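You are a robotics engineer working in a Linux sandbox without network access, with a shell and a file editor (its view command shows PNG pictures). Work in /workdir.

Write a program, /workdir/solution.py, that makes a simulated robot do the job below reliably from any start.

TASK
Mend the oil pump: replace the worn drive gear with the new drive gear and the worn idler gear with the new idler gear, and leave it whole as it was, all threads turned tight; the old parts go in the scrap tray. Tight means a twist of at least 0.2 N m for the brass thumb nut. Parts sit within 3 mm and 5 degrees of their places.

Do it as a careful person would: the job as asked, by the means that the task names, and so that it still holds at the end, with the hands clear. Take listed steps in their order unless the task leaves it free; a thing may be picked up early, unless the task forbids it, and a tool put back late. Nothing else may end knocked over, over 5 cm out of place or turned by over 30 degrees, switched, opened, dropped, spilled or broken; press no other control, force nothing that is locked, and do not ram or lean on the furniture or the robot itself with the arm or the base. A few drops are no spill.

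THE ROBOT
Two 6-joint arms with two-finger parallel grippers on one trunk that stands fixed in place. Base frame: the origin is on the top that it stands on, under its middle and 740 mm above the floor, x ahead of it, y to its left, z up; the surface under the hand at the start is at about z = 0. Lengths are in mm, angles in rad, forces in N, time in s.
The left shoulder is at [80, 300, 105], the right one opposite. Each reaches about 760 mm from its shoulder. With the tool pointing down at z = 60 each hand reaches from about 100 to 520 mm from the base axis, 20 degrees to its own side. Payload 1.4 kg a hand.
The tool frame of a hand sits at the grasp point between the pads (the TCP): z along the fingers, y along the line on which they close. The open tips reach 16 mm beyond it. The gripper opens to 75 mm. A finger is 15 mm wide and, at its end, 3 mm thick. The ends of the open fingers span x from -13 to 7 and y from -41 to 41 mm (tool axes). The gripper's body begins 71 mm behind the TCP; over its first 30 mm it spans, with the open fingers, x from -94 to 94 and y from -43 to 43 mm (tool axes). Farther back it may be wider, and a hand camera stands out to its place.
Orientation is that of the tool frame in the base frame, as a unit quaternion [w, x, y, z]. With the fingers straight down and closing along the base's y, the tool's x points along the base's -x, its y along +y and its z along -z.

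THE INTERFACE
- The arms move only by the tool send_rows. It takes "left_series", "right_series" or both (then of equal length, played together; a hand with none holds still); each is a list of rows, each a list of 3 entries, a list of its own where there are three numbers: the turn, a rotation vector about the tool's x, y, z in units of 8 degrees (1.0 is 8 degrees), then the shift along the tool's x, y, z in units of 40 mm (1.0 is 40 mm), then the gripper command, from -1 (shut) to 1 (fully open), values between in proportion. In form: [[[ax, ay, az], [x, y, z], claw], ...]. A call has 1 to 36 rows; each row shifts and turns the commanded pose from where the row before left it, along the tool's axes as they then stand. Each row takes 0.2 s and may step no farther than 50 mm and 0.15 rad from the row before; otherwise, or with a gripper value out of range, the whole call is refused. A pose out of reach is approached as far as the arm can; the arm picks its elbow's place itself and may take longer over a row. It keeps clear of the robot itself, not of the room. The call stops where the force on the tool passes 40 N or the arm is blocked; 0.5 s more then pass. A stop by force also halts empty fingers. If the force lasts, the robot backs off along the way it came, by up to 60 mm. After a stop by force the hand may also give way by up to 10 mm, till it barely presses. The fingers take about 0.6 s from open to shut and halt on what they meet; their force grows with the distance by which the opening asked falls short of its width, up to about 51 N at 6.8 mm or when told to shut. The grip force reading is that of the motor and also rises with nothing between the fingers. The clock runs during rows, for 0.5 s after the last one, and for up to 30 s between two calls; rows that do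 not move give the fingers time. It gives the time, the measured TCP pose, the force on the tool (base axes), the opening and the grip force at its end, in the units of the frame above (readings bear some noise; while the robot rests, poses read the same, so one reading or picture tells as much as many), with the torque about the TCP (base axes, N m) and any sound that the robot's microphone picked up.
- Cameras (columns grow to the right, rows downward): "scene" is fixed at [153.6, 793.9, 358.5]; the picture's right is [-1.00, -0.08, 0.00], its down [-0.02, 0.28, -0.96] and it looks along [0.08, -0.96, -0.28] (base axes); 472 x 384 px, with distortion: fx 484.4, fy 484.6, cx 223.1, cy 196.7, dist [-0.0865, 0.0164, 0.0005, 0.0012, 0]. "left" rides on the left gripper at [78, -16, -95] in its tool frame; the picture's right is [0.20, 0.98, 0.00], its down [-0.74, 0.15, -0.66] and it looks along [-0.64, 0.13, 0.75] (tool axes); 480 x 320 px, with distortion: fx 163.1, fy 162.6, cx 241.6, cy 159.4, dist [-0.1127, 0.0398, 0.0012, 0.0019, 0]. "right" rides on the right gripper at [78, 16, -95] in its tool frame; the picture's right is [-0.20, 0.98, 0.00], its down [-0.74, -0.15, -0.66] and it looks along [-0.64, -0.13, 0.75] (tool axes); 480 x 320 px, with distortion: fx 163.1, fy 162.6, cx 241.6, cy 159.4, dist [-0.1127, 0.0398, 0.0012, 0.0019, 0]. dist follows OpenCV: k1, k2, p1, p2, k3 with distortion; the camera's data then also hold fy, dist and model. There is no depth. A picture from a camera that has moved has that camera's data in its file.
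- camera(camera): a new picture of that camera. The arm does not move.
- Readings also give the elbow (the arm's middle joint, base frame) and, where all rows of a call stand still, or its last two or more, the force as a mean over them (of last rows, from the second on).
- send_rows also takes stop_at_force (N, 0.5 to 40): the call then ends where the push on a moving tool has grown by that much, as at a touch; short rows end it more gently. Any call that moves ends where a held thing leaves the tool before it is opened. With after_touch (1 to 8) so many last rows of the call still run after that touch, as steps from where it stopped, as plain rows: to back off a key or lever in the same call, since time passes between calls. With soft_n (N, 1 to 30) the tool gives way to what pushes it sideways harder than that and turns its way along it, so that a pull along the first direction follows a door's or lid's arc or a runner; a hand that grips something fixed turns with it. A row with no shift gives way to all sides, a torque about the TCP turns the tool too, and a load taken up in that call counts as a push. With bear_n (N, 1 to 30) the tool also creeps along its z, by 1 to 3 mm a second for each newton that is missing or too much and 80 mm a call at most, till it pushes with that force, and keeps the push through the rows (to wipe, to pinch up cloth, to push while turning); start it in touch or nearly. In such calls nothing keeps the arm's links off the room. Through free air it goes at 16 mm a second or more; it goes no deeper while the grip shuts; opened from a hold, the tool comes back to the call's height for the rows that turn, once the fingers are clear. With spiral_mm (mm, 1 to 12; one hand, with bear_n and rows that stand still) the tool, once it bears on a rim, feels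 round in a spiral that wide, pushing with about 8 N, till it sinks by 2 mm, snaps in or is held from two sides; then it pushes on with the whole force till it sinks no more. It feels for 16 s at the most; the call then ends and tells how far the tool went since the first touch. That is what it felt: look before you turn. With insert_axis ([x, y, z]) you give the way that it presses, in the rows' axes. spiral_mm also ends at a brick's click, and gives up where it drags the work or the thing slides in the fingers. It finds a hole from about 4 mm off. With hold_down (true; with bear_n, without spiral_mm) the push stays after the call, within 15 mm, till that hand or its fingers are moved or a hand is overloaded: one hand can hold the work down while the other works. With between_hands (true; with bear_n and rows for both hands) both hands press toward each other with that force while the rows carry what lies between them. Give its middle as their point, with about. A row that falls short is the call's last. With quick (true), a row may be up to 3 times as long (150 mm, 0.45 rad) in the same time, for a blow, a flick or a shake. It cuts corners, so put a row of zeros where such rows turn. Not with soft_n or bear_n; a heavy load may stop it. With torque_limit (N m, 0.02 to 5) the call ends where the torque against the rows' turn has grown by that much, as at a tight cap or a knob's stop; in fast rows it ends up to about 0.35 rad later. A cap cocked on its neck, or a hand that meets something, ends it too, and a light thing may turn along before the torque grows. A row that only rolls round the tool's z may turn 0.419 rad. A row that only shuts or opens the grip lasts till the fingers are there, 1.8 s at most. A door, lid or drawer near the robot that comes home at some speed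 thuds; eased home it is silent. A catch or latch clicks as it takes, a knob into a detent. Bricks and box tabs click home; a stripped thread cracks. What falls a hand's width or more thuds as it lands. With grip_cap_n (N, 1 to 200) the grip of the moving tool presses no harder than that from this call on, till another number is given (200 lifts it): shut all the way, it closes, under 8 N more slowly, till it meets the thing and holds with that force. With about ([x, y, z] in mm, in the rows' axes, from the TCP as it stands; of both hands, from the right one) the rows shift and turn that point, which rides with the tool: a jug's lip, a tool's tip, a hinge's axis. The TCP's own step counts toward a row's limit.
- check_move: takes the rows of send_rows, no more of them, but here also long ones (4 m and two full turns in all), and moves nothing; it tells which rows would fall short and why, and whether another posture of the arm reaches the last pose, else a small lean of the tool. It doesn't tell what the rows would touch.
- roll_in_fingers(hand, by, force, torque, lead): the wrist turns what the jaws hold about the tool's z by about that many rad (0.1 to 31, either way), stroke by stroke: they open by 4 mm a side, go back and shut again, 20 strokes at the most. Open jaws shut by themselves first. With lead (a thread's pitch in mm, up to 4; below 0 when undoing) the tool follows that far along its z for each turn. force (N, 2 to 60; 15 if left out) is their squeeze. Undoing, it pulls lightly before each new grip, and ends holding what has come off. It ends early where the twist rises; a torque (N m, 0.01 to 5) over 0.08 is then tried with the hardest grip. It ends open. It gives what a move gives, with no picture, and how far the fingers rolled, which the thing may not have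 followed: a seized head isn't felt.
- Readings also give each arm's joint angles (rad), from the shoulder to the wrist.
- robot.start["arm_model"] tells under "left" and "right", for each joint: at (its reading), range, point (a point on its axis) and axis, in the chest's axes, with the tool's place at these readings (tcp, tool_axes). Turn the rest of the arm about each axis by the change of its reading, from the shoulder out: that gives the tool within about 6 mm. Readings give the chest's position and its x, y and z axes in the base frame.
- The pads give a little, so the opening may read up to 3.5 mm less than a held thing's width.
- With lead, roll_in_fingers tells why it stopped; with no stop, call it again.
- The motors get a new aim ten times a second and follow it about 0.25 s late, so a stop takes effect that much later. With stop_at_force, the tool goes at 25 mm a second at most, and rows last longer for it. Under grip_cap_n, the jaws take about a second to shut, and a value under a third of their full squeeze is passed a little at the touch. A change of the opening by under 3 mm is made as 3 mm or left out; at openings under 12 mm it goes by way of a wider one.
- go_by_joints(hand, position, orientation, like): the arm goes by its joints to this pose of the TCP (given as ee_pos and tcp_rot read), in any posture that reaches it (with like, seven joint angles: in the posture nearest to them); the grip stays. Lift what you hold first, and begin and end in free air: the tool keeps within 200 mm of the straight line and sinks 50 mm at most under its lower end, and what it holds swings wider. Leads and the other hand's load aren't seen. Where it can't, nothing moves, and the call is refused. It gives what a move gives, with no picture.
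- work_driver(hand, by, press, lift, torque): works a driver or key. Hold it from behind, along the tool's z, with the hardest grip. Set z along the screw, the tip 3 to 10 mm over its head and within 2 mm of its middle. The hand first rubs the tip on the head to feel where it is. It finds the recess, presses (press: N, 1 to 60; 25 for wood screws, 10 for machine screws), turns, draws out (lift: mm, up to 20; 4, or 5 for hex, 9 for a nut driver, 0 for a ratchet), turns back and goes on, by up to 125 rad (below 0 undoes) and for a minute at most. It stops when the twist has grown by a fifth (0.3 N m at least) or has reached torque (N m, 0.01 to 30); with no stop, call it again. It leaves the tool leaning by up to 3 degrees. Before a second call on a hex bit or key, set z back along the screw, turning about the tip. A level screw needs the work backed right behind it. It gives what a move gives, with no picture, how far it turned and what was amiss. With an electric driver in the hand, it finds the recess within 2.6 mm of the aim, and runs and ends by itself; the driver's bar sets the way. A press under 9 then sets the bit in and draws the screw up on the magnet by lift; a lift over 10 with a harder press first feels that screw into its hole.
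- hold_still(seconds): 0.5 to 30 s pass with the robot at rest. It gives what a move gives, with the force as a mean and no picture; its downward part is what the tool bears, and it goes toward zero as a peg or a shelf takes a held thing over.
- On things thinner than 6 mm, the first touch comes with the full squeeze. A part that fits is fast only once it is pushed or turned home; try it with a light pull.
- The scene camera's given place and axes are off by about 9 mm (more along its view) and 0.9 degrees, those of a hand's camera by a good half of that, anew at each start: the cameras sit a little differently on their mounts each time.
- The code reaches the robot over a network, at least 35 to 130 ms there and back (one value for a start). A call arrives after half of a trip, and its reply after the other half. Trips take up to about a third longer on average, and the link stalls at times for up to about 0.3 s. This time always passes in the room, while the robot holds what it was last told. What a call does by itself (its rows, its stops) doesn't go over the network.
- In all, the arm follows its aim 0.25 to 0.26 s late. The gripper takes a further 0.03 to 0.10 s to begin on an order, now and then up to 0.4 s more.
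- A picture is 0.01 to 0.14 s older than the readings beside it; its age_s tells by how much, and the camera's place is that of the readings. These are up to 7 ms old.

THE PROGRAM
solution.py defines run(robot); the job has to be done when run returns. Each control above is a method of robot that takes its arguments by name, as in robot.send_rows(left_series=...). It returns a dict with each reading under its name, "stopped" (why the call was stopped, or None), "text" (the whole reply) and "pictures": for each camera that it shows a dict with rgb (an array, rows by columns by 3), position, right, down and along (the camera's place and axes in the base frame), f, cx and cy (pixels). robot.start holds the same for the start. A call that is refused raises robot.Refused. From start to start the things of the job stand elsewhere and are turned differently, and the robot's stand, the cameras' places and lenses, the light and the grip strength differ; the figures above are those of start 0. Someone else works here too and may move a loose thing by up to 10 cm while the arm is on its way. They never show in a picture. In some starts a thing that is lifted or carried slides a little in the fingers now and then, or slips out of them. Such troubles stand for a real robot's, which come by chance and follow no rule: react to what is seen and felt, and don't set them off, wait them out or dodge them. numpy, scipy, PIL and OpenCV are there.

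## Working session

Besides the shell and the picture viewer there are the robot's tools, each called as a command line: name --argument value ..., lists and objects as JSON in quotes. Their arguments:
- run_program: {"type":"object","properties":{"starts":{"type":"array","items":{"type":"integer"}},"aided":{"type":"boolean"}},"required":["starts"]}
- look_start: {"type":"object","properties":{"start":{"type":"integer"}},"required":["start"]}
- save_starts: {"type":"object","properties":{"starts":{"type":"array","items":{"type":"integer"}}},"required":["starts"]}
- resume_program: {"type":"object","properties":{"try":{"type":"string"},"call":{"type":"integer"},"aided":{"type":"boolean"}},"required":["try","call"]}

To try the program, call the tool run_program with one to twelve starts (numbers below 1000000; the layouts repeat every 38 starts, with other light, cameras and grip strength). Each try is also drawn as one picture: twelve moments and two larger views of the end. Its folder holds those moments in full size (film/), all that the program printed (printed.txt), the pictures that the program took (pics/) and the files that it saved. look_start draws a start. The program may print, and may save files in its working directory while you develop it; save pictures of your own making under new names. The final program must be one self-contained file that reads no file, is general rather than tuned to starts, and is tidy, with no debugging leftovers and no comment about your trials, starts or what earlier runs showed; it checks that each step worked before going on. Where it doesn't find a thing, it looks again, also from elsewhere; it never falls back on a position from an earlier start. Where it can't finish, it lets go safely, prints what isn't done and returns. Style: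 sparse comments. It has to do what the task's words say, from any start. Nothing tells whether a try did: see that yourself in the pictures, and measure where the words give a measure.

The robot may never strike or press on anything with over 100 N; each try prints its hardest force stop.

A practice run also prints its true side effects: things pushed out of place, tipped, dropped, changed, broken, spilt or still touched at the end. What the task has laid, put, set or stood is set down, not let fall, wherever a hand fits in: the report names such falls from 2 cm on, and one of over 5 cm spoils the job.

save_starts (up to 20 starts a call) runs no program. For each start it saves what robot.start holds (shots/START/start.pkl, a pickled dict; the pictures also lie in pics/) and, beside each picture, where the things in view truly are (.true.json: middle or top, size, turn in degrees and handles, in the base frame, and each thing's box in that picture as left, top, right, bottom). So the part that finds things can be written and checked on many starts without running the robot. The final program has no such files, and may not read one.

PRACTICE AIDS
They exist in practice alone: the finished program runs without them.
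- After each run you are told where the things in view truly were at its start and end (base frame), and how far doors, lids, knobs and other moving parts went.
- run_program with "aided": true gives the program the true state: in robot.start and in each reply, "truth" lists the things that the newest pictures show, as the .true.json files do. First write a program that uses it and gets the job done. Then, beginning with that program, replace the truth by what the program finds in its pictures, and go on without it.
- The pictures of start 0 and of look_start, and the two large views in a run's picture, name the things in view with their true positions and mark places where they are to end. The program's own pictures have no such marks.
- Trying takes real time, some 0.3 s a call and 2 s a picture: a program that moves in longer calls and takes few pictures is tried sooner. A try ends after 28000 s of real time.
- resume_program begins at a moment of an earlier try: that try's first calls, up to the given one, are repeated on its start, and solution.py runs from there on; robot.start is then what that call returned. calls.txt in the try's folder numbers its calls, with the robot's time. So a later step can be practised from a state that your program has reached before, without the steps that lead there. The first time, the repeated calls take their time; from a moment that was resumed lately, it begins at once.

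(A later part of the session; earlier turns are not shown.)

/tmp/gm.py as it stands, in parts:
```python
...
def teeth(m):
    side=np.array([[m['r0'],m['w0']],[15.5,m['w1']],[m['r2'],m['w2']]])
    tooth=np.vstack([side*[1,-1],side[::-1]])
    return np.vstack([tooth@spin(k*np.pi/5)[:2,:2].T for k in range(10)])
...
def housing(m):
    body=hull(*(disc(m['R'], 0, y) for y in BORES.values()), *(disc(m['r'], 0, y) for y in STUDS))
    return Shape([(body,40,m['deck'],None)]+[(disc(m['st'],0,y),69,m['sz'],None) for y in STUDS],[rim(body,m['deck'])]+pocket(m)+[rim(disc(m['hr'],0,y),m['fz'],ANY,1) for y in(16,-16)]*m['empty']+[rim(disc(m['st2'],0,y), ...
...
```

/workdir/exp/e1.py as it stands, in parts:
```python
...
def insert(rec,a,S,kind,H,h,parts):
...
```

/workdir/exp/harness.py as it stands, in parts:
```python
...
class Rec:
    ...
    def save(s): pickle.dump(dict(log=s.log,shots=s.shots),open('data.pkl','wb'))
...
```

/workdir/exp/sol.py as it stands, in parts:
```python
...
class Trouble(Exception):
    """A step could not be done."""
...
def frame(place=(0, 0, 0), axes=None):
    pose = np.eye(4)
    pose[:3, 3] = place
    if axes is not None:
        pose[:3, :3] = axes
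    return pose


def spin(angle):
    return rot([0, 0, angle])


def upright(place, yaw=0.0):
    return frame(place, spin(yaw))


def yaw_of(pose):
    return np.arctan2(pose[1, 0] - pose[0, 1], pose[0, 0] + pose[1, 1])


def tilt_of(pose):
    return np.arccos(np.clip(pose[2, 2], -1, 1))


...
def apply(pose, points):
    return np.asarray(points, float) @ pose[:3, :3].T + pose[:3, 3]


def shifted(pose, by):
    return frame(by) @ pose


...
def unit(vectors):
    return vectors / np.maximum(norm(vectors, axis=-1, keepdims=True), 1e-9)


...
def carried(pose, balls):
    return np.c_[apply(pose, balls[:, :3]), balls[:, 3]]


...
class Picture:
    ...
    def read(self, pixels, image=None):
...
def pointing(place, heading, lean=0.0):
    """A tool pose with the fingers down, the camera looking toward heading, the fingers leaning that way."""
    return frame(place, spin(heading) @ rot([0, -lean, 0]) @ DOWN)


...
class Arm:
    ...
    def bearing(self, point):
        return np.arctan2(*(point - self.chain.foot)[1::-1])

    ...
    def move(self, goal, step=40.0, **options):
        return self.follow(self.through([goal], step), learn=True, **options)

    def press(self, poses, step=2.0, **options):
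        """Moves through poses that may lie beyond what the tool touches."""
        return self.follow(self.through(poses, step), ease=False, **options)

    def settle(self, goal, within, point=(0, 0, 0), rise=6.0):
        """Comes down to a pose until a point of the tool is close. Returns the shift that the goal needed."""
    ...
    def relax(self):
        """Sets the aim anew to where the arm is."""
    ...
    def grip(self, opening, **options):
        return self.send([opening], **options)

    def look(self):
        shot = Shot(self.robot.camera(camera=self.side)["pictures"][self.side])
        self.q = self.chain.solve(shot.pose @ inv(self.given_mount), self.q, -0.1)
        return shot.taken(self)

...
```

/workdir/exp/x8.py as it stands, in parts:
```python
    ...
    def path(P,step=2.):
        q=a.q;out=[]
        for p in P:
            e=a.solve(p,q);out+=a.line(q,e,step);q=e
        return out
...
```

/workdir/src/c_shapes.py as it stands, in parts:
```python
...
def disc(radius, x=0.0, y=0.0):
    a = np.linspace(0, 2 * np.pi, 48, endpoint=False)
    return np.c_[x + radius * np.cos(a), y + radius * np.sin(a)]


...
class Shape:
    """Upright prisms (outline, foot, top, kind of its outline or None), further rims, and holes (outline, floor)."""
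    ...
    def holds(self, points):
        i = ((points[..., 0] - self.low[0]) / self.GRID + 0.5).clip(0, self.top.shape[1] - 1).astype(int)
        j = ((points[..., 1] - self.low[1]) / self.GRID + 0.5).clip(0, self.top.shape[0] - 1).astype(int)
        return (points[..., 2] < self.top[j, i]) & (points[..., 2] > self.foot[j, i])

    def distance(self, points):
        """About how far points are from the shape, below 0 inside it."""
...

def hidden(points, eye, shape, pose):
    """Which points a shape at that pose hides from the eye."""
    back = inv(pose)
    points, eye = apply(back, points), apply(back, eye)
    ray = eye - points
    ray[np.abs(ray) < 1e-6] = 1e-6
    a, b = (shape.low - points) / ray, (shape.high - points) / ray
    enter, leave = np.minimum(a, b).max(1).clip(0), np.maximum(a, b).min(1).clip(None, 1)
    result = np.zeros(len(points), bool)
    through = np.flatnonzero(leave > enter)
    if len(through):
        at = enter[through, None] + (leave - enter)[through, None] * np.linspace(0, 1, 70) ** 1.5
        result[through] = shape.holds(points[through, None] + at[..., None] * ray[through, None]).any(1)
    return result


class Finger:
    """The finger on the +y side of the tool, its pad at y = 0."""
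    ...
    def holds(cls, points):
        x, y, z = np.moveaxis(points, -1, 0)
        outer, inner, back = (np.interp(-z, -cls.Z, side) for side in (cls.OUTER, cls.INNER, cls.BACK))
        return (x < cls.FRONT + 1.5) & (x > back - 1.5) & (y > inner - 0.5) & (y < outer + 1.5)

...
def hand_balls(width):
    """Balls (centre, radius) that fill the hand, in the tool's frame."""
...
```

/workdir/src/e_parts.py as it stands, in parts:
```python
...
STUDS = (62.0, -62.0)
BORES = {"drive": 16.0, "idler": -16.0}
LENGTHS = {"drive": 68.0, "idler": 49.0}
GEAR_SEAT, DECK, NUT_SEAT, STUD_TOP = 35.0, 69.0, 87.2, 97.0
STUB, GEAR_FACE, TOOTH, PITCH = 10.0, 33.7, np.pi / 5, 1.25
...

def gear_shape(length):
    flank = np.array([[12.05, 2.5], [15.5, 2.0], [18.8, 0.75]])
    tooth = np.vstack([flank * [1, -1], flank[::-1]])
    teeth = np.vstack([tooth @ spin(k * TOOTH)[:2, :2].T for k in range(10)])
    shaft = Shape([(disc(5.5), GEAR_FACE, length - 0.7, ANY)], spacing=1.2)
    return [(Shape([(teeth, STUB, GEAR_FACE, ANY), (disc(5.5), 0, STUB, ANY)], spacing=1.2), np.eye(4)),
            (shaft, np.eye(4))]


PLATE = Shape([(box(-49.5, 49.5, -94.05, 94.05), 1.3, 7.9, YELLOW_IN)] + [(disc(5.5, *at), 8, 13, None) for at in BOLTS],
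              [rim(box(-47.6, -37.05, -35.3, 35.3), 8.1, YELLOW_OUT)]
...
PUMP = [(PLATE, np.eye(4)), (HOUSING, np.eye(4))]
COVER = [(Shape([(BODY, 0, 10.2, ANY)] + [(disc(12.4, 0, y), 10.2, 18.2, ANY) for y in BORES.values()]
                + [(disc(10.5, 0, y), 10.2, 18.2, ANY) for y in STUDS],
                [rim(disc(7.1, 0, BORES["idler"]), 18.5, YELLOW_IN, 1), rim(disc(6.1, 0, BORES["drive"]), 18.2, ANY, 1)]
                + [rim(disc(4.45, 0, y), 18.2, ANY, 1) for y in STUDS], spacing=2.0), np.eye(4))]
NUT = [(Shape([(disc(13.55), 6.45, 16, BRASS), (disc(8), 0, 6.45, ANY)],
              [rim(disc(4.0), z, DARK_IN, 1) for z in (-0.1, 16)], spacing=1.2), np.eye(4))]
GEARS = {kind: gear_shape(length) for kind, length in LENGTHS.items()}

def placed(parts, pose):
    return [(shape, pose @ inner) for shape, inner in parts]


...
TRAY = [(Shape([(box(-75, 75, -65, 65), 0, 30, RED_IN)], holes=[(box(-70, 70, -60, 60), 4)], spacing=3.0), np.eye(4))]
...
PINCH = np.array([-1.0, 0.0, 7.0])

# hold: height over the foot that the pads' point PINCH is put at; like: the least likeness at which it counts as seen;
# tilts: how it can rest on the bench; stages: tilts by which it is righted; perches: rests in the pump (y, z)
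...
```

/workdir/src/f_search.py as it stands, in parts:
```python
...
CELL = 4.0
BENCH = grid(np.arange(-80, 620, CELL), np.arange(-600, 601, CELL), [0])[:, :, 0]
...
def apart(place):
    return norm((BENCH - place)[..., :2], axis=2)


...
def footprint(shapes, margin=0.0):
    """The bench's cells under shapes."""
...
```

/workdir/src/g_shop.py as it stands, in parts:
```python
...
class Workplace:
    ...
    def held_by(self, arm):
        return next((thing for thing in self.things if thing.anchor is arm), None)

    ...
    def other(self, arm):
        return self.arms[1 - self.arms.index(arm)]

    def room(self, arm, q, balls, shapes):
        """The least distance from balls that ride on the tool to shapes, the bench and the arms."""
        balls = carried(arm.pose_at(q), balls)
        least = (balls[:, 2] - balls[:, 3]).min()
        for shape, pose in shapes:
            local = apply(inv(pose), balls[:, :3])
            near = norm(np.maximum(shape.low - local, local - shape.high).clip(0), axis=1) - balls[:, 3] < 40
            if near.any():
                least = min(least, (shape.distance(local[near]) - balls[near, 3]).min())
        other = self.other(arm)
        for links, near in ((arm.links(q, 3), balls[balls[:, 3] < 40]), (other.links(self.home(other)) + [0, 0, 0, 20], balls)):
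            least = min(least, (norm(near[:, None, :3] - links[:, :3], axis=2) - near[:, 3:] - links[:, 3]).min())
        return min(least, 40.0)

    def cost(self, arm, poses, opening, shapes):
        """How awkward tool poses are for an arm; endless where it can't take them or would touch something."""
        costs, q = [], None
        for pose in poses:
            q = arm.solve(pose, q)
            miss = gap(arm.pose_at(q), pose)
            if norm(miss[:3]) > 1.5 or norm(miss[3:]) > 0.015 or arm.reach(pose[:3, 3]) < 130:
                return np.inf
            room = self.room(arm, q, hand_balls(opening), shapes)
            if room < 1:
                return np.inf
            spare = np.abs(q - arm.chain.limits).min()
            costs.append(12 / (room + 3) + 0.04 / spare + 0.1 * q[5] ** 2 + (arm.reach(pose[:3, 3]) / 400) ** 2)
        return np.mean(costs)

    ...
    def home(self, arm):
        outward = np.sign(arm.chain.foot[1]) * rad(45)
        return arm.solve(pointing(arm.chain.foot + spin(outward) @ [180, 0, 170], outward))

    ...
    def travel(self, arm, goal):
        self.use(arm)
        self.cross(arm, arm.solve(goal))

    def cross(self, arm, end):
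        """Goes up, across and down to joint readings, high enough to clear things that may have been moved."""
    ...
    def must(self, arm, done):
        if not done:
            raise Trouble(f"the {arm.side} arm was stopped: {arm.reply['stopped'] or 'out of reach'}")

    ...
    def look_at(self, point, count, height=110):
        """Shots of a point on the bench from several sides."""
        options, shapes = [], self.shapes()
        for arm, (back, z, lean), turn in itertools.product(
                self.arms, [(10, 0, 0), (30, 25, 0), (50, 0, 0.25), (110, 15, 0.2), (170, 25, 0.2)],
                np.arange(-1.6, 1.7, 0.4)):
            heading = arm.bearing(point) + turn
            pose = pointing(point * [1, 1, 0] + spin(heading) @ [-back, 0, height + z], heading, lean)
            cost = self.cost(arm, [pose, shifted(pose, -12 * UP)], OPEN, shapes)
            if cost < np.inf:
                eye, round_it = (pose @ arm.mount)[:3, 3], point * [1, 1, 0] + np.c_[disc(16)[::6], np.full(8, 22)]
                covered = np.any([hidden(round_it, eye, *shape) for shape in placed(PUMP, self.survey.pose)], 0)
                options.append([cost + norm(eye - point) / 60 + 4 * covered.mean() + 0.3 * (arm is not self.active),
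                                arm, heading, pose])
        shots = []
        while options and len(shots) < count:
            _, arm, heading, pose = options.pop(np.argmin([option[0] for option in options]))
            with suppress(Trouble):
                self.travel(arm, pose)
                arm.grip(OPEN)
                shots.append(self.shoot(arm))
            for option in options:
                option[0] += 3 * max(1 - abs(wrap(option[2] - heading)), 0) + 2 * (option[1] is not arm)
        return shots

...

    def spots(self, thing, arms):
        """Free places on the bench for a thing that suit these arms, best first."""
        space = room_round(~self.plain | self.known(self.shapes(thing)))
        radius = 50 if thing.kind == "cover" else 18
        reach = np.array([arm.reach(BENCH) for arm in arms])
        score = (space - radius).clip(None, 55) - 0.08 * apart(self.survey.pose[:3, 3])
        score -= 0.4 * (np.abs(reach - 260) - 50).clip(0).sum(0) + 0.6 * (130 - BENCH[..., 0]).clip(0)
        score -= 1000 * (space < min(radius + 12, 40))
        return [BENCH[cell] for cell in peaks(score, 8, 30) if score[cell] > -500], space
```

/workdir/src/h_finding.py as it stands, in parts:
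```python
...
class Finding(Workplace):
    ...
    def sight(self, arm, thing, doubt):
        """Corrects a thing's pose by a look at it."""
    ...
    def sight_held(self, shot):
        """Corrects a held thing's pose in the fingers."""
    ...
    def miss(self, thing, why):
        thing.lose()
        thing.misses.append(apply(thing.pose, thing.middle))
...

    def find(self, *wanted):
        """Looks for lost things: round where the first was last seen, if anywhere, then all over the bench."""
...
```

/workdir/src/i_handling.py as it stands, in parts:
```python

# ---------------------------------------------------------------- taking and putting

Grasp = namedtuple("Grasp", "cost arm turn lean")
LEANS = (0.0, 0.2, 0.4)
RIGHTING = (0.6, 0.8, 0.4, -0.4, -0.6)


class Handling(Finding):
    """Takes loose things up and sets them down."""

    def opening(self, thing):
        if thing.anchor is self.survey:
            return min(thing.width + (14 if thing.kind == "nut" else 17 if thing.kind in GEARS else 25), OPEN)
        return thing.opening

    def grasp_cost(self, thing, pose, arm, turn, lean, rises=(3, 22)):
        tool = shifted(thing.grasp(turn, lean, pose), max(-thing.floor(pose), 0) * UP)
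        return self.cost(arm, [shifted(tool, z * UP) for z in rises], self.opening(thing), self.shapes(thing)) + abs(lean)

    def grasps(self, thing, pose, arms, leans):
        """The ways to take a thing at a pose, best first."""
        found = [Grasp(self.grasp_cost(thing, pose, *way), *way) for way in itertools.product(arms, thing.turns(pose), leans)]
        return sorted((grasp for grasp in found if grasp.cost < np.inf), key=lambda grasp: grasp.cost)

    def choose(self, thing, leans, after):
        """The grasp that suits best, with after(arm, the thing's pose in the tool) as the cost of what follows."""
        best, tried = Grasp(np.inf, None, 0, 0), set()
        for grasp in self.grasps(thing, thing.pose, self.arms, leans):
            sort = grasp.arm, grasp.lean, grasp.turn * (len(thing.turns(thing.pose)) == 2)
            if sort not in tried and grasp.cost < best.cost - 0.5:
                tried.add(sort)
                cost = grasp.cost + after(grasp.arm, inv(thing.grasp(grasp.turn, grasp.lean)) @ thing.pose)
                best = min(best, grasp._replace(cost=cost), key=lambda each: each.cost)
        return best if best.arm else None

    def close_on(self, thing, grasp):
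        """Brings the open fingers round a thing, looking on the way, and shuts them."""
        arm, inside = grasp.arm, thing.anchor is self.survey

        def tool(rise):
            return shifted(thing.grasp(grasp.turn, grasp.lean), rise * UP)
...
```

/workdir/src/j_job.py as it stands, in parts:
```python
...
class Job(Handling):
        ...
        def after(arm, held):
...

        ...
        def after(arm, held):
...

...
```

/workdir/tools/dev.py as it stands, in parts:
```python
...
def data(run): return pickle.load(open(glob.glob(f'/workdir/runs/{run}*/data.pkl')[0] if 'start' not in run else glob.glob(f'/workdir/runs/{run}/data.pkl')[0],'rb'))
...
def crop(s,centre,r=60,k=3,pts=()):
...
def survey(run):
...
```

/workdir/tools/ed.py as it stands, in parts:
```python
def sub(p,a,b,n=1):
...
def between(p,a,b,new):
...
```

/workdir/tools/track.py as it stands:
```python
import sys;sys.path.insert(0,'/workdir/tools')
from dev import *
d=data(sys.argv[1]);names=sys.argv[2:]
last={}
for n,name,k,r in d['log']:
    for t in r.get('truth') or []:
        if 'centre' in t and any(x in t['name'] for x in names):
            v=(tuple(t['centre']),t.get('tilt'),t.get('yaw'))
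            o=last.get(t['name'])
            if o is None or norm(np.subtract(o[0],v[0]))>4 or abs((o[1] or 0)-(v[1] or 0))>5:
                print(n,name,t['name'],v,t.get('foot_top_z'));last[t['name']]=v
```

View /workdir/view/a.png

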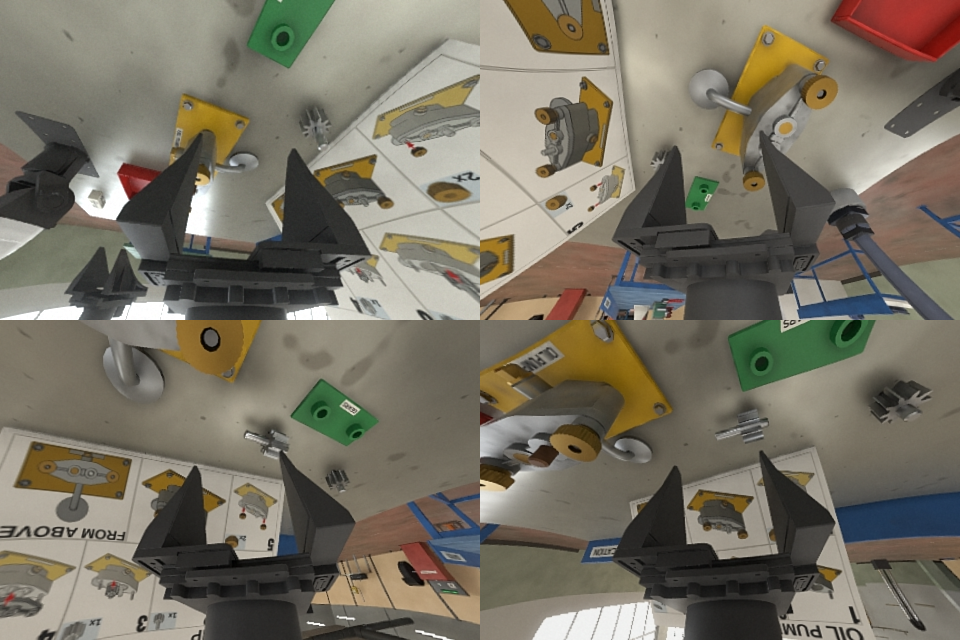

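```bash
cd /workdir && python3 - <<'E'
import sys;sys.path.insert(0,'tools')
from dev import *
d=data('034_start4')
for n,name,k,r in d['log']:
    if n==273:
        for t in r['truth']: print(t)
d=data('034_start12');S=d['shots']
from PIL import Image
ims=[crop(S[i],np.array([27,-111,19.]),r=70,k=3,pts=[(np.array([[27,-111,19.]]),(0,255,0))]) for i in (63,64,69,70)]
Image.fromarray(np.hstack(ims)).save('view/a.png')
for i in (63,64,69,70): print(S[i]['side'],S[i]['pose'][:3,3])
print([(n,p[:3,3],l) for n,k,p,l,a in S[70]['things']])
E
ls exp tools
```

```text
{'name': 'new drive gear', 'centre': [416.0, 17.0, 19.0], 'size': [38.0, 36.0, 68.0], 'yaw': 1.0, 'tilt': 90, 'foot_top_z': [-6.0, 44.0]}
{'name': 'new idler gear', 'centre': [435.0, 191.0, 25.0], 'size': [38.0, 36.0, 49.0], 'yaw': -113.0, 'tilt': 0, 'foot_top_z': [0.0, 49.0]}
{'name': 'pump cover', 'centre': [431.0, -324.0, 9.0], 'size': [146.0, 54.0, 18.0], 'yaw': 151.0, 'tilt': 0, 'foot_top_z': [0.0, 18.0]}
{'name': 'brass thumb nut', 'centre': [191.0, -145.0, 8.0], 'size': [27.0, 27.0, 16.0], 'yaw': 18.0, 'tilt': 0, 'foot_top_z': [0.0, 16.0]}
{'name': 'brass thumb nut', 'centre': [196.0, -53.0, 8.0], 'size': [27.0, 27.0, 16.0], 'yaw': -11.0, 'tilt': 0, 'foot_top_z': [0.0, 16.0]}
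{'name': 'worn drive gear', 'centre': [219.0, -327.0, 38.0], 'size': [38.0, 36.0, 68.0], 'yaw': 127.0, 'tilt': 0, 'foot_top_z': [4.0, 72.0]}
{'name': 'worn idler gear', 'centre': [302.0, -189.0, 88.0], 'size': [38.0, 36.0, 49.0], 'yaw': 96.0, 'tilt': 93, 'foot_top_z': [63.0, 112.0]}
{'name': 'scrap tray', 'top': [236.0, -354.0, 4.0], 'size': [140.0, 120.0], 'yaw': -88.0}
{'name': 'scrap tray', 'centre': [236.0, -354.0, 15.0], 'size': [150.0, 130.0, 30.0], 'yaw': -88.0, 'tilt': 0, 'foot_top_z': [0.0, 30.0]}
{'name': 'leaflet', 'centre': [616.0, -80.0, 133.0], 'size': [420.0, 193.0, 265.0], 'yaw': -84.0, 'tilt': 0, 'foot_top_z': [0.0, 265.0]}
right [ -46.18 -141.84  206.79]
right [ 146.34 -211.27  183.99]
right [ -40.95 -227.38  184.63]
right [  68.33 -191.99  184.7 ]
[('scrap tray', array([ 235.65, -401.62,   -7.44]), False), ('thumb nut', array([ 377.76, -360.38,   -2.78]), False), ('thumb nut', array([ 253.73, -243.15,   -2.37]), False), ('cover', array([ 123.95, -503.89,   -0.43]), False), ('worn drive gear', array([ 208.46, -381.4 ,    2.36]), False), ('worn idler gear', array([ 266.76, -425.24,    2.69]), False), ('new drive gear', array([120.59,  58.29,  20.77]), True), ('new idler gear', array([114.6 , -79.23,   0.04]), False)]
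exp:
__pycache__
dbg.py
e1.py
harness.py
kin.py
lib0.py
lib1.py
sol.py
x1.py
x10.py
x11.py
x12.py
x13.py
x14.py
x15.py
x16.py
x17.py
x2.py
x3.py
x4.py
x5.py
x6.py
x7.py
x8.py
x9.py
y.py

tools:
build.py
dev.py
ed.py
layouts.py
lg.py
pics.py
refine.py
sheet.py
slips.py
table.py
track.py
vt.py
```

View /workdir/view/a.png

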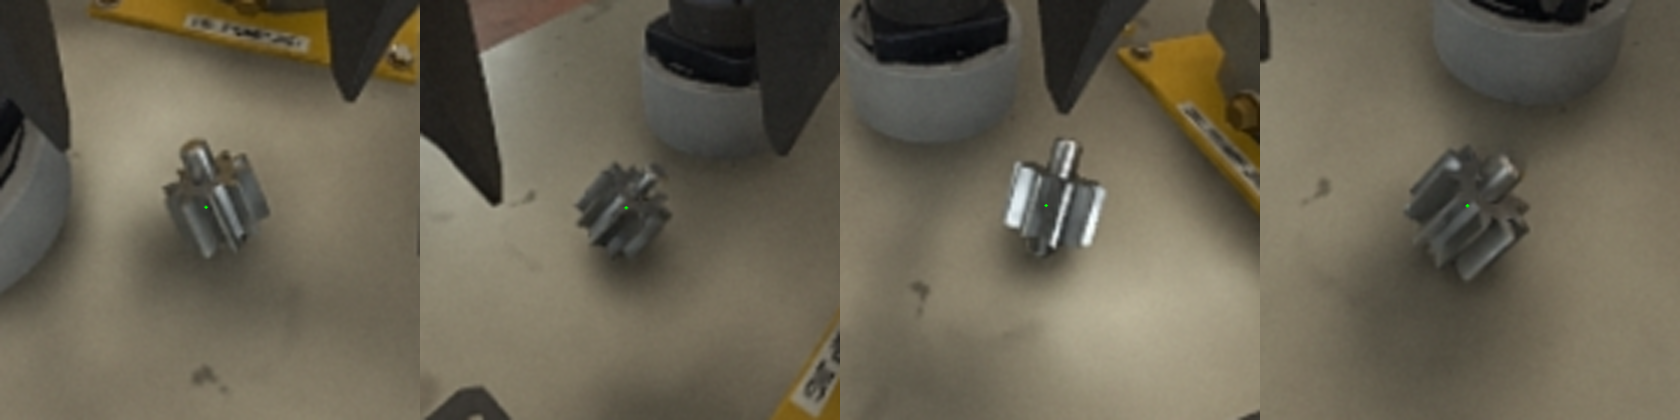

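```bash
cd /workdir && python3 tools/track.py 034_start12 "new" ; for r in runs/03[1-4]_*; do echo $r; python3 tools/track.py $(basename $r) "new " | awk '!seen[$3 $4]++ || 1' | head -5; done 2>&1 | cut -c1-110
```

```text
1 send_rows new drive gear ((125.0, 30.0, 19.0), 90, 7.0) [-6.0, 43.0]
1 send_rows new idler gear ((112.0, -80.0, 25.0), 0, -165.0) [0.0, 49.0]
164 send_rows new idler gear ((25.0, -113.0, 22.0), 39, 169.0) [-13.0, 57.0]
runs/031_start0
1 send_rows new drive gear ((261.0, 268.0, 34.0), 0, -5.0) [0.0, 68.0]
1 send_rows new idler gear ((192.0, -234.0, 25.0), 0, -59.0) [0.0, 49.0]
228 send_rows new drive gear ((260.0, 268.0, 69.0), 0, -5.0) [35.0, 103.0]
230 send_rows new drive gear ((266.0, -86.0, 145.0), 3, -18.0) [110.0, 181.0]
232 send_rows new drive gear ((271.0, -84.0, 118.0), 1, -18.0) [83.0, 152.0]
runs/031_start15
1 send_rows new drive gear ((265.0, 327.0, 34.0), 0, -155.0) [0.0, 68.0]
1 send_rows new idler gear ((98.0, 101.0, 25.0), 0, -66.0) [0.0, 49.0]
240 send_rows new drive gear ((266.0, 328.0, 67.0), 2, -153.0) [33.0, 102.0]
242 send_rows new drive gear ((220.0, -33.0, 150.0), 5, 90.0) [114.0, 186.0]
244 send_rows new drive gear ((221.0, -33.0, 121.0), 0, 90.0) [86.0, 155.0]
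runs/032_start12
1 send_rows new drive gear ((125.0, 30.0, 19.0), 90, 7.0) [-6.0, 43.0]
1 send_rows new idler gear ((112.0, -80.0, 25.0), 0, -165.0) [0.0, 49.0]
runs/032_start3
1 send_rows new drive gear ((296.0, 327.0, 34.0), 0, 125.0) [0.0, 68.0]
1 send_rows new idler gear ((44.0, 84.0, 25.0), 0, 158.0) [0.0, 49.0]
runs/032_start4
1 send_rows new drive gear ((445.0, -9.0, 34.0), 0, -60.0) [0.0, 68.0]
1 send_rows new idler gear ((435.0, 191.0, 25.0), 0, -113.0) [0.0, 49.0]
runs/032_start8
1 send_rows new drive gear ((318.0, 149.0, 39.0), 0, 36.0) [5.0, 73.0]
1 send_rows new idler gear ((305.0, -190.0, 33.0), 0, -163.0) [8.0, 57.0]
349 send_rows new drive gear ((319.0, 148.0, 74.0), 1, 36.0) [39.0, 108.0]
351 send_rows new drive gear ((265.0, -85.0, 143.0), 3, -18.0) [108.0, 178.0]
353 send_rows new drive gear ((268.0, -84.0, 114.0), 2, -18.0) [79.0, 148.0]
runs/033_start12
1 send_rows new drive gear ((125.0, 30.0, 19.0), 90, 7.0) [-6.0, 43.0]
1 send_rows new idler gear ((112.0, -80.0, 25.0), 0, -165.0) [0.0, 49.0]
227 send_rows new drive gear ((129.0, 31.0, 19.0), 90, 7.0) [-7.0, 45.0]
runs/033_start25
1 send_rows new drive gear ((492.0, 118.0, 34.0), 0, -80.0) [0.0, 68.0]
1 send_rows new idler gear ((407.0, 197.0, 25.0), 0, -127.0) [0.0, 49.0]
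232 send_rows new drive gear ((490.0, 120.0, 69.0), 0, -80.0) [35.0, 103.0]
234 send_rows new drive gear ((268.0, -82.0, 144.0), 2, -162.0) [109.0, 179.0]
236 send_rows new drive gear ((265.0, -78.0, 110.0), 2, -162.0) [75.0, 144.0]
runs/033_start27
1 send_rows new drive gear ((296.0, -45.0, 18.0), 90, 175.0) [-5.0, 42.0]
23 camera new idler gear ((86.0, 122.0, 25.0), 0, 138.0) [0.0, 49.0]
270 send_rows new drive gear ((292.0, -44.0, 56.0), 89, 172.0) [33.0, 80.0]
272 send_rows new drive gear ((121.0, -104.0, 65.0), 3, -13.0) [30.0, 100.0]
274 send_rows new drive gear ((125.0, -103.0, 39.0), 4, -13.0) [3.0, 74.0]
runs/033_start3
1 send_rows new drive gear ((296.0, 327.0, 34.0), 0, 125.0) [0.0, 68.0]
1 send_rows new idler gear ((44.0, 84.0, 25.0), 0, 158.0) [0.0, 49.0]
224 send_rows new drive gear ((295.0, 326.0, 69.0), 1, 125.0) [34.0, 103.0]
226 send_rows new drive gear ((315.0, 79.0, 17.0), 110, -130.0) [-16.0, 50.0]
runs/033_start4
1 send_rows new drive gear ((445.0, -9.0, 34.0), 0, -60.0) [0.0, 68.0]
1 send_rows new idler gear ((435.0, 191.0, 25.0), 0, -113.0) [0.0, 49.0]
234 send_rows new drive gear ((444.0, -10.0, 67.0), 1, -60.0) [33.0, 102.0]
236 send_rows new drive gear ((328.0, -20.0, 17.0), 110, -144.0) [-16.0, 50.0]
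657 send_rows new drive gear ((328.0, -16.0, 53.0), 106, -135.0) [21.0, 85.0]
runs/033_start8
1 send_rows new drive gear ((318.0, 149.0, 39.0), 0, 36.0) [5.0, 73.0]
1 send_rows new idler gear ((305.0, -190.0, 33.0), 0, -163.0) [8.0, 57.0]
232 send_rows new drive gear ((317.0, 150.0, 74.0), 1, 36.0) [40.0, 108.0]
234 send_rows new drive gear ((264.0, -83.0, 142.0), 2, -18.0) [107.0, 177.0]
236 send_rows new drive gear ((270.0, -84.0, 118.0), 1, -17.0) [84.0, 153.0]
runs/034_start12
1 send_rows new drive gear ((125.0, 30.0, 19.0), 90, 7.0) [-6.0, 43.0]
1 send_rows new idler gear ((112.0, -80.0, 25.0), 0, -165.0) [0.0, 49.0]
164 send_rows new idler gear ((25.0, -113.0, 22.0), 39, 169.0) [-13.0, 57.0]
runs/034_start3
1 send_rows new drive gear ((296.0, 327.0, 34.0), 0, 125.0) [0.0, 68.0]
1 send_rows new idler gear ((44.0, 84.0, 25.0), 0, 158.0) [0.0, 49.0]
54 send_rows new idler gear ((126.0, 49.0, 19.0), 90, 69.0) [-1.0, 39.0]
313 send_rows new drive gear ((296.0, 327.0, 70.0), 0, 125.0) [36.0, 104.0]
315 send_rows new drive gear ((211.0, -35.0, 140.0), 2, 53.0) [106.0, 175.0]
runs/034_start4
1 send_rows new drive gear ((445.0, -9.0, 34.0), 0, -60.0) [0.0, 68.0]
1 send_rows new idler gear ((435.0, 191.0, 25.0), 0, -113.0) [0.0, 49.0]
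67 send_rows new drive gear ((416.0, 17.0, 19.0), 90, 1.0) [-6.0, 44.0]
```

```bash
cd /workdir && cp -r src src_034 && cat tools/ed.py && python3 - <<'E'
import sys;sys.path.insert(0,'tools')
from ed import *
p='src/e_parts.py'
between(p,'def gear_shape(length):','PLATE = Shape','''def teeth():
    flank = np.array([[12.05, 2.5], [15.5, 2.0], [18.8, 0.75]])
    tooth = np.vstack([flank * [1, -1], flank[::-1]])
    return Shape([(np.vstack([tooth @ spin(k * TOOTH)[:2, :2].T for k in range(10)]), STUB, GEAR_FACE, ANY)], spacing=1.2)


def shaft(length):
    return Shape([(disc(5.5), 0, STUB, ANY), (disc(5.5), GEAR_FACE, length - 0.7, ANY)], spacing=1.2)


''')
sub(p,'GEARS = {kind: gear_shape(length) for kind, length in LENGTHS.items()}','''GEARS = {kind: [(teeth(), np.eye(4)), (shaft(length), np.eye(4))] for kind, length in LENGTHS.items()}
OVERTURN = frame((STUB + GEAR_FACE) * UP, rot([np.pi, 0, 0]))''')
s=open(p).read()
s=s[:s.index('# hold: height over the foot')]+'''Hold = namedtuple("Hold", "height width opening")  # height: over the foot, where the pads' point PINCH is put
BY_RIM, BY_SIDES = Hold(12.5, 27.0, 52.0), Hold(11.5, 54.0, OPEN)
BY_SHAFT, BY_TEETH = Hold(45.7, 11.0, 52.0), Hold(22.0, 37.0, 66.0)

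# like: the least likeness at which it counts as seen; stages: tilts at which it is set down on its way to upright;
# perches: where it can stand in the pump (y, z)
Kind = namedtuple("Kind", "parts holds weight like stages perches")
IN_POCKETS = list(itertools.product(BORES.values(), (GEAR_SEAT, DECK - STUB)))
ON_STUD = list(itertools.product(STUDS, (NUT_SEAT, 92, STUD_TOP)))
ON_STUDS = [(0, z) for z in (DECK, 78, 88, STUD_TOP)]
KINDS = {"nut": Kind(NUT, [BY_RIM], 0.6, 0.48, (0, 22, 95, 105, 180), ON_STUD),
         "cover": Kind(COVER, [BY_SIDES], 2.0, 0.3, (0,), ON_STUDS),
         "drive": Kind(GEARS["drive"], [BY_SHAFT, BY_TEETH], 1.7, 0.19, (0, 88, 120), IN_POCKETS),
         "idler": Kind(GEARS["idler"], [BY_SHAFT, BY_TEETH], 1.6, 0.19, (0, 88, 120), IN_POCKETS),
         "tray": Kind(TRAY, [], 0.0, 0.45, (), [])}


class Thing:
    """A loose thing. Its pose is that of its foot and rides on an anchor (pump, tray or arm), if it has one."""

    def __init__(self, name, kind, seat=None):
        self.name, self.kind, self.seat = name, kind, seat
        vars(self).update(KINDS[kind]._asdict())
        self.cloud = np.vstack([shape.cloud for shape, _ in self.parts])
        self.middle = np.array([0, 0, 22.0 if kind in GEARS else 10.0])
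        self.anchor, self.local, self.lost = None, np.eye(4), True
        self.misses, self.failed, self.long_shaft = [], [], 0.0

    @property
    def pose(self):
        return self.local if self.anchor is None else self.anchor.pose @ self.local

    @property
    def place(self):
        return apply(self.pose, self.middle)

    @property
    def shapes(self):
        return placed(self.parts, self.pose)

    @property
    def tilted(self):
        return self.pose[2, 2] < 0.95

    def set(self, pose, anchor=None):
        self.anchor, self.lost = anchor, False
        self.local = pose if anchor is None else inv(anchor.pose) @ pose

    def lose(self):
        self.set(self.pose)
        self.lost = True

    def floor(self, pose):
        return apply(pose, self.cloud)[:, 2].min()

    def resting(self, place, axes):
        """The pose with these axes in which the middle is over a place and the lowest point level with it."""
        return frame([*(place[:2] - axes[:2] @ self.middle), place[2] - self.floor(frame(axes=axes))], axes)

    def turns(self, pose):
        return np.arange(16) * np.pi / 8 if abs(pose[2, 2]) > 0.95 and self.kind != "cover" else (0.0, np.pi)

    def tool(self, turn, lean, hold, pose=None):
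        """A tool pose that takes the thing. For one on its side, turn and lean count toward its foot."""
        pose = self.pose if pose is None else pose
        if self.kind == "cover":
            tool = pose @ pointing(hold.height * UP, turn + np.pi / 2, lean)
        elif abs(pose[2, 2]) < 0.95:
            tool = pointing(apply(pose, hold.height * UP), turn + np.arctan2(*-pose[1::-1, 2]), lean * np.cos(turn))
        else:
            tool = pointing(apply(pose, hold.height * UP), turn, lean)
        tool = tool @ frame(-PINCH)
        return shifted(tool, max(self.floor(pose) + 2.5 - apply(tool, Finger.TIP)[:, 2].min(), 0) * UP)
'''
open(p,'w').write(s)

p='src/c_shapes.py'
sub(p,'def hidden(points, eye, shape, pose):','''def clearance(balls, shapes):
    """The least distance from balls (centre, radius) to shapes (shape, pose), up to 40."""
    least = 40.0
    for shape, pose in shapes:
        local = apply(inv(pose), balls[:, :3])
        near = norm(np.maximum(shape.low - local, local - shape.high).clip(0), axis=1) - balls[:, 3] < least
        if near.any():
            least = min(least, (shape.distance(local[near]) - balls[near, 3]).min())
    return least


def hidden(points, eye, shape, pose):''')
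p='src/g_shop.py'
between(p,'        least = (balls[:, 2] - balls[:, 3]).min()','    def cost(','''        least, other = min((balls[:, 2] - balls[:, 3]).min(), clearance(balls, shapes)), self.other(arm)
        for links, near in ((arm.links(q, 3), balls[balls[:, 3] < 40]),
                            (other.links(self.home(other)) + [0, 0, 0, 20], balls)):
            least = min(least, (norm(near[:, None, :3] - links[:, :3], axis=2) - near[:, 3:] - links[:, 3]).min())
        return least

''')
sub(p,'''        """Shots of a point on the bench from several sides."""
        options, shapes = [], self.shapes()
''','''        """Shots from several sides of what rests at a point."""
        options, shapes, height = [], self.shapes(), max(height, point[2] + 80)
''')
sub(p,"eye, round_it = (pose @ arm.mount)[:3, 3], point * [1, 1, 0] + np.c_[disc(16)[::6], np.full(8, 22)]","eye, round_it = (pose @ arm.mount)[:3, 3], point + np.c_[disc(16)[::6], np.full(8, 22)]")
sub(p,'''    def spots(self''','''    def deck(self):
        """The bench's cells under the pump's housing."""
        return footprint(placed(COVER, self.survey.pose), 6)

    def levels(self):
        """The height of what a thing would rest on at each cell."""
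        tray = footprint([] if self.tray.lost else self.tray.shapes)
        covered = any(thing.kind == "cover" and thing.anchor is self.survey for thing in self.things)
        return np.select([self.deck(), footprint(placed(PUMP[:1], self.survey.pose)), tray], [DECK + 14 * covered, 8, 4])

    def on_pump(self, thing):
        """Whether a thing is on the pump's housing or hard by it."""
        return (footprint(thing.shapes, 8) & self.deck()).any()

    def spots(self''')

open('src/i_handling.py','w').write('''

# ---------------------------------------------------------------- taking and putting

Grasp = namedtuple("Grasp", "arm turn lean hold")
LEANS = (0.0, 0.2, 0.4)
ANY_LEAN = (0.0, 0.3, -0.3, 0.6, -0.6, 0.7, 0.8)


def narrow(hold):
    return hold._replace(opening=min(hold.width + (14 if hold == BY_RIM else 17), OPEN))


def cheapest(options):
    """The pair (cost, choice) of least cost; the choice is None if all are endless."""
    return min([(np.inf, None), *options], key=lambda pair: pair[0])


class Handling(Finding):
    """Takes loose things up and sets them down."""

    def grasp_cost(self, thing, pose, grasp, rises=(3, 22)):
        tool = thing.tool(*grasp[1:], pose)
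        if clearance(carried(tool, hand_balls(grasp.hold.width + 4)), placed(thing.parts, pose)) < 0:
            return np.inf
        tools = [shifted(tool, (z + max(-thing.floor(pose), 0)) * UP) for z in rises]
        failures = sum(arm is grasp.arm and norm(gap(tool, failed)[3:]) < 0.5 for arm, failed in thing.failed)
        return self.cost(grasp.arm, tools, grasp.hold.opening, self.shapes(thing)) + abs(grasp.lean) + 4 * failures

    def grasps(self, thing, pose, arms, leans, hold):
        """The ways (cost, grasp) to take a thing at a pose, best first."""
        found = []
        for way in itertools.product(arms, thing.turns(pose), leans):
            options = [(0, Grasp(*way, hold))] * (thing.anchor is not self.survey) + [(2, Grasp(*way, narrow(hold)))]
            found.append(cheapest((self.grasp_cost(thing, pose, grasp) + extra, grasp) for extra, grasp in options))
        return sorted((pair for pair in found if pair[1]), key=lambda pair: pair[0])

    def choose(self, thing, leans, hold, after):
        """The grasp that suits best, with after(arm, the thing's pose in the tool) as the cost of what follows."""
        best, tried = (np.inf, None), set()
        for cost, grasp in self.grasps(thing, thing.pose, self.arms, leans, hold):
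            sort = grasp.arm, grasp.lean, grasp.turn * (len(thing.turns(thing.pose)) == 2)
            if sort not in tried and cost < best[0] - 0.5:
                tried.add(sort)
                best = cheapest([best, (cost + after(grasp.arm, inv(thing.tool(*grasp[1:])) @ thing.pose), grasp)])
        return best[1]

    def close_on(self, thing, grasp):
        """Brings the open fingers round a thing, looking on the way, and shuts them."""
        arm, slack = grasp.arm, 2.0 if grasp.hold.height == BY_TEETH.height else 1.0

        def tool(rise):
            return shifted(thing.tool(*grasp[1:]), rise * UP)

        thing.failed.append((arm, tool(0)))
        self.travel(arm, tool(45))
        arm.grip(grasp.hold.opening)
        self.sight(arm, thing, 8)
        if self.grasp_cost(thing, thing.pose, grasp, [5]) == np.inf:
            raise Trouble(f"the {thing.name} needs another grasp")
        arm.relax()
        self.must(arm, arm.move(tool(24), 8))
        self.sight(arm, thing, 4)
        for _ in range(3):
            arm.settle(tool(0), 1.5 if thing.anchor is self.survey else 1.2 * slack, PINCH)
            self.sight(arm, thing, 2)
            if (np.abs(apply(inv(arm.pose) @ tool(0), PINCH) - PINCH) < np.array([2.0, 3.0, 2.5]) * slack).all():
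                break
        else:
            raise Trouble(f"cannot bring the fingers round the {thing.name}")
        self.must(arm, arm.grip(0.0))
        if abs(arm.width - grasp.hold.width + 0.5) > 3.5:
            self.miss(thing, f"the fingers did not close on the {thing.name}")
        thing.hold, thing.failed = grasp.hold, []

    def lift(self, arm, thing, height):
        """Lifts the thing that the fingers have closed on."""
        thing.origin, anchor, held = thing.pose, thing.anchor, inv(arm.pose) @ thing.pose
        held[1, 3] -= apply(held, thing.hold.height * UP)[1]
        thing.set(arm.pose @ held, arm)
        arm.load, thing.misses = thing.weight, []
        done = arm.move(shifted(arm.pose, height * UP), 5)
        self.must(arm, True)
        if not done or thing.pose[2, 3] - thing.origin[2, 3] < height - 9:
            self.let_go(arm, anchor, 30)
            raise Trouble(f"the {thing.name} is stuck")
        self.sight_held(arm.look())

    def take(self, thing, grasp):
        height = max(36, DECK + 8 - thing.floor(thing.pose)) if self.on_pump(thing) else 36 + 6 * thing.tilted
        self.close_on(thing, grasp)
        self.lift(grasp.arm, thing, height)
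        return grasp.arm

    def fetch(self, thing, after, leans=LEANS, any_way_up=False):
        """Takes a thing up with a grasp that suits what follows. If there is none, rights it or hands it over."""
        for _ in range(7):
            if thing.lost:
                self.find(thing)
            if thing.tilted:
                grasp = any_way_up and self.choose(thing, ANY_LEAN[:5], thing.holds[-1], after)
            else:
                grasp = self.choose(thing, leans, thing.holds[0], after)
            if grasp:
                return self.take(thing, grasp)
            standing = upright(thing.pose[:3, 3])
            helds = [inv(thing.tool(0, lean, thing.holds[0], standing)) @ standing for lean in leans]
            self.improve(thing, [arm for arm in self.arms if any(after(arm, held) < np.inf for held in helds)], leans)
        raise Trouble(f"cannot get the {thing.name} ready")

    def improve(self, thing, takers, leans=LEANS):
        """Moves a thing to where it is better for the takers: more upright, or else turned, or nearer."""
        plans = [(LEANS, 0.0, takers)]
        if thing.tilted:
            plans = [(ANY_LEAN, stage, arms) for stage in rad(thing.stages)
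                     for arms in ([takers, self.arms] if len(takers) == 1 and stage < 0.5 else [self.arms])]
        for first, stage, arms in plans:
            def then(pose):
                if stage < 0.5:
                    pose = upright(pose[:3, 3] * [1, 1, 0], yaw_of(pose))
                ways = self.grasps(thing, pose, arms, leans[:2] if stage < 0.5 else (0.7,), thing.holds[0])
                return ways[0][0] if ways else np.inf if stage < 0.5 else 20

            def placing(arm, held):
                return self.placing(thing, arm, held, stage, [arm] + [each for each in arms if arm not in arms], then)

            grasp = self.choose(thing, first, thing.holds[-1 if stage else 0], lambda arm, held: placing(arm, held)[0])
            if grasp:
                arm = self.take(thing, grasp)
                return self.put(arm, placing(arm, thing.local)[1])
        self.miss(thing, f"cannot reach the {thing.name}")

    def placing(self, thing, arm, held, tilt, arms, then=lambda pose: 0.0):
        """The cost and the pose of the best way to set a held thing down on the bench at a tilt."""
        axes = DOWN @ held[:3, :3]
        axes = rot(unit(np.cross(axes[:, 2], UP) + [0, 1e-6, 0]) * (tilt_of(axes) - tilt)) @ axes
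        tool = thing.resting(np.zeros(3), axes) @ inv(held)
        if (carried(tool, hand_balls(OPEN)) @ [0, 0, 1, -1]).min() < 0:
            return np.inf, None
        (spots, space), shapes, best = self.spots(thing, arms), self.shapes(thing), (np.inf, None)
        for rank, spot in enumerate(spots):
            options = []
            for turn in np.arange(-1.8, 1.9, 0.45):
                yaw = arm.bearing(spot) + turn + np.pi / 2 - np.arctan2(*tool[1::-1, 1])
                pose = thing.resting(spot, spin(yaw) @ axes)
                cells = ((apply(pose, thing.cloud) - BENCH[0, 0])[:, :2] / CELL).round().astype(int)
                free = space[tuple(cells.clip(0, np.array(space.shape) - 1).T)].min()
                tools = [shifted(pose @ inv(held), z * UP) for z in (1, 30)]
                if free > 6:
                    options.append((self.cost(arm, tools, thing.holds[-1].opening, shapes) + 20 / free + 0.2 * rank, pose))
            for cost, pose in sorted(options, key=lambda pair: pair[0])[:4]:
                if cost < best[0] - 1:
                    best = cheapest([best, (cost + then(pose), pose)])
            if best[0] < np.inf and rank >= 2:
                break
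        return best

    def park(self, arm):
        """Sets the held thing down on the bench, upright if the grasp allows, or else back where it was."""
        thing = self.held_by(arm)
        poses = (self.placing(thing, arm, thing.local, tilt, [arm])[1] for tilt in rad(thing.stages))
        self.put(arm, next((pose for pose in poses if pose is not None), thing.origin))

    def put(self, arm, pose, anchor=None):
        """Sets the held thing down at a pose, feeling for what it is to stand on."""
        thing = self.held_by(arm)
        if pose is None:
            raise Trouble(f"no place to set the {thing.name} down")

        def tool(rise):
            return shifted(pose @ inv(thing.local), rise * UP)

        self.plain &= apart(pose[:3, 3]) > 6
        self.travel(arm, tool(36))
        self.sight_held(arm.look())
        self.must(arm, arm.move(tool(10), 8))
        for depth in (8, 14, 20, 26):
            self.must(arm, arm.press([tool(-depth)], 3))
            if thing.pose[2, 3] - pose[2, 3] + depth > 5:
                break
        self.let_go(arm, anchor, 40)
        if anchor is None and thing.tilted:
            thing.lose()
        elif anchor is None:
            self.sight(arm, thing, 4)

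    def let_go(self, arm, anchor, rise):
        thing, arm.load = self.held_by(arm), 0.0
        arm.relax()
        thing.set(thing.pose, anchor)
        arm.grip((thing.hold if anchor is None else narrow(thing.hold)).opening)
        self.must(arm, arm.move(shifted(arm.pose, rise * UP), 6))
''')
E
grep -n "grasp(\|Grasp(\|\.width\|opening\|\.hold\|tilts" src/j_job.py src/h_finding.py src/f_search.py
```

```text
def sub(p,a,b,n=1):
    p='/workdir/'+p;s=open(p).read();assert s.count(a)>=1,(p,a);open(p,'w').write(s.replace(a,b) if n==0 else s.replace(a,b,n))
def between(p,a,b,new):
    p='/workdir/'+p;s=open(p).read();i=s.index(a);j=s.index(b,i) if b else len(s);open(p,'w').write(s[:i]+new+s[j:])
src/j_job.py:51:            arm.grip(min(max(arm.width + 14, arm.opening), OPEN))
src/j_job.py:97:        costs = [self.cost(arm, [nut.grasp(heading, 0, shifted(seat, z * UP)) for z in (1, 16)], nut.width + 14, shapes)
src/j_job.py:110:            path.append(arm.solve(nut.grasp(start + share * (end - start), 0, pose), path[-1]))
src/j_job.py:115:        self.must(arm, arm.follow([self.opening(nut), *path, path[-1], closed], ease=False, quick=True))
src/j_job.py:116:        if abs(arm.width - nut.width + 0.5) > 3.5:
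src/j_job.py:135:        self.close_on(nut, Grasp(0, arm, (low + high) / 2, 0.0))
src/j_job.py:187:            self.close_on(nut, Grasp(0, arm, low, 0.0))
src/j_job.py:193:            self.regrip(arm, nut, low, high, nut.width - 4.5)  # so light that the pads slip once the nut is down
src/j_job.py:208:                arm.grip(self.opening(nut))
src/j_job.py:243:                options.append((self.cost(arm, [pose @ inv(held)], gear.width + 24, shapes) + near / 10, pose))
src/j_job.py:267:            return min((self.cost(arm, way, gear.width + 17, self.shapes(gear)), yaw) for yaw, way in ways)
src/h_finding.py:52:        if thing and arm.width < thing.width - 6:
src/h_finding.py:154:        for tilt in zip(*(thing.tilts for thing in wanted)) if score[cell] > 0.05 else ():
```

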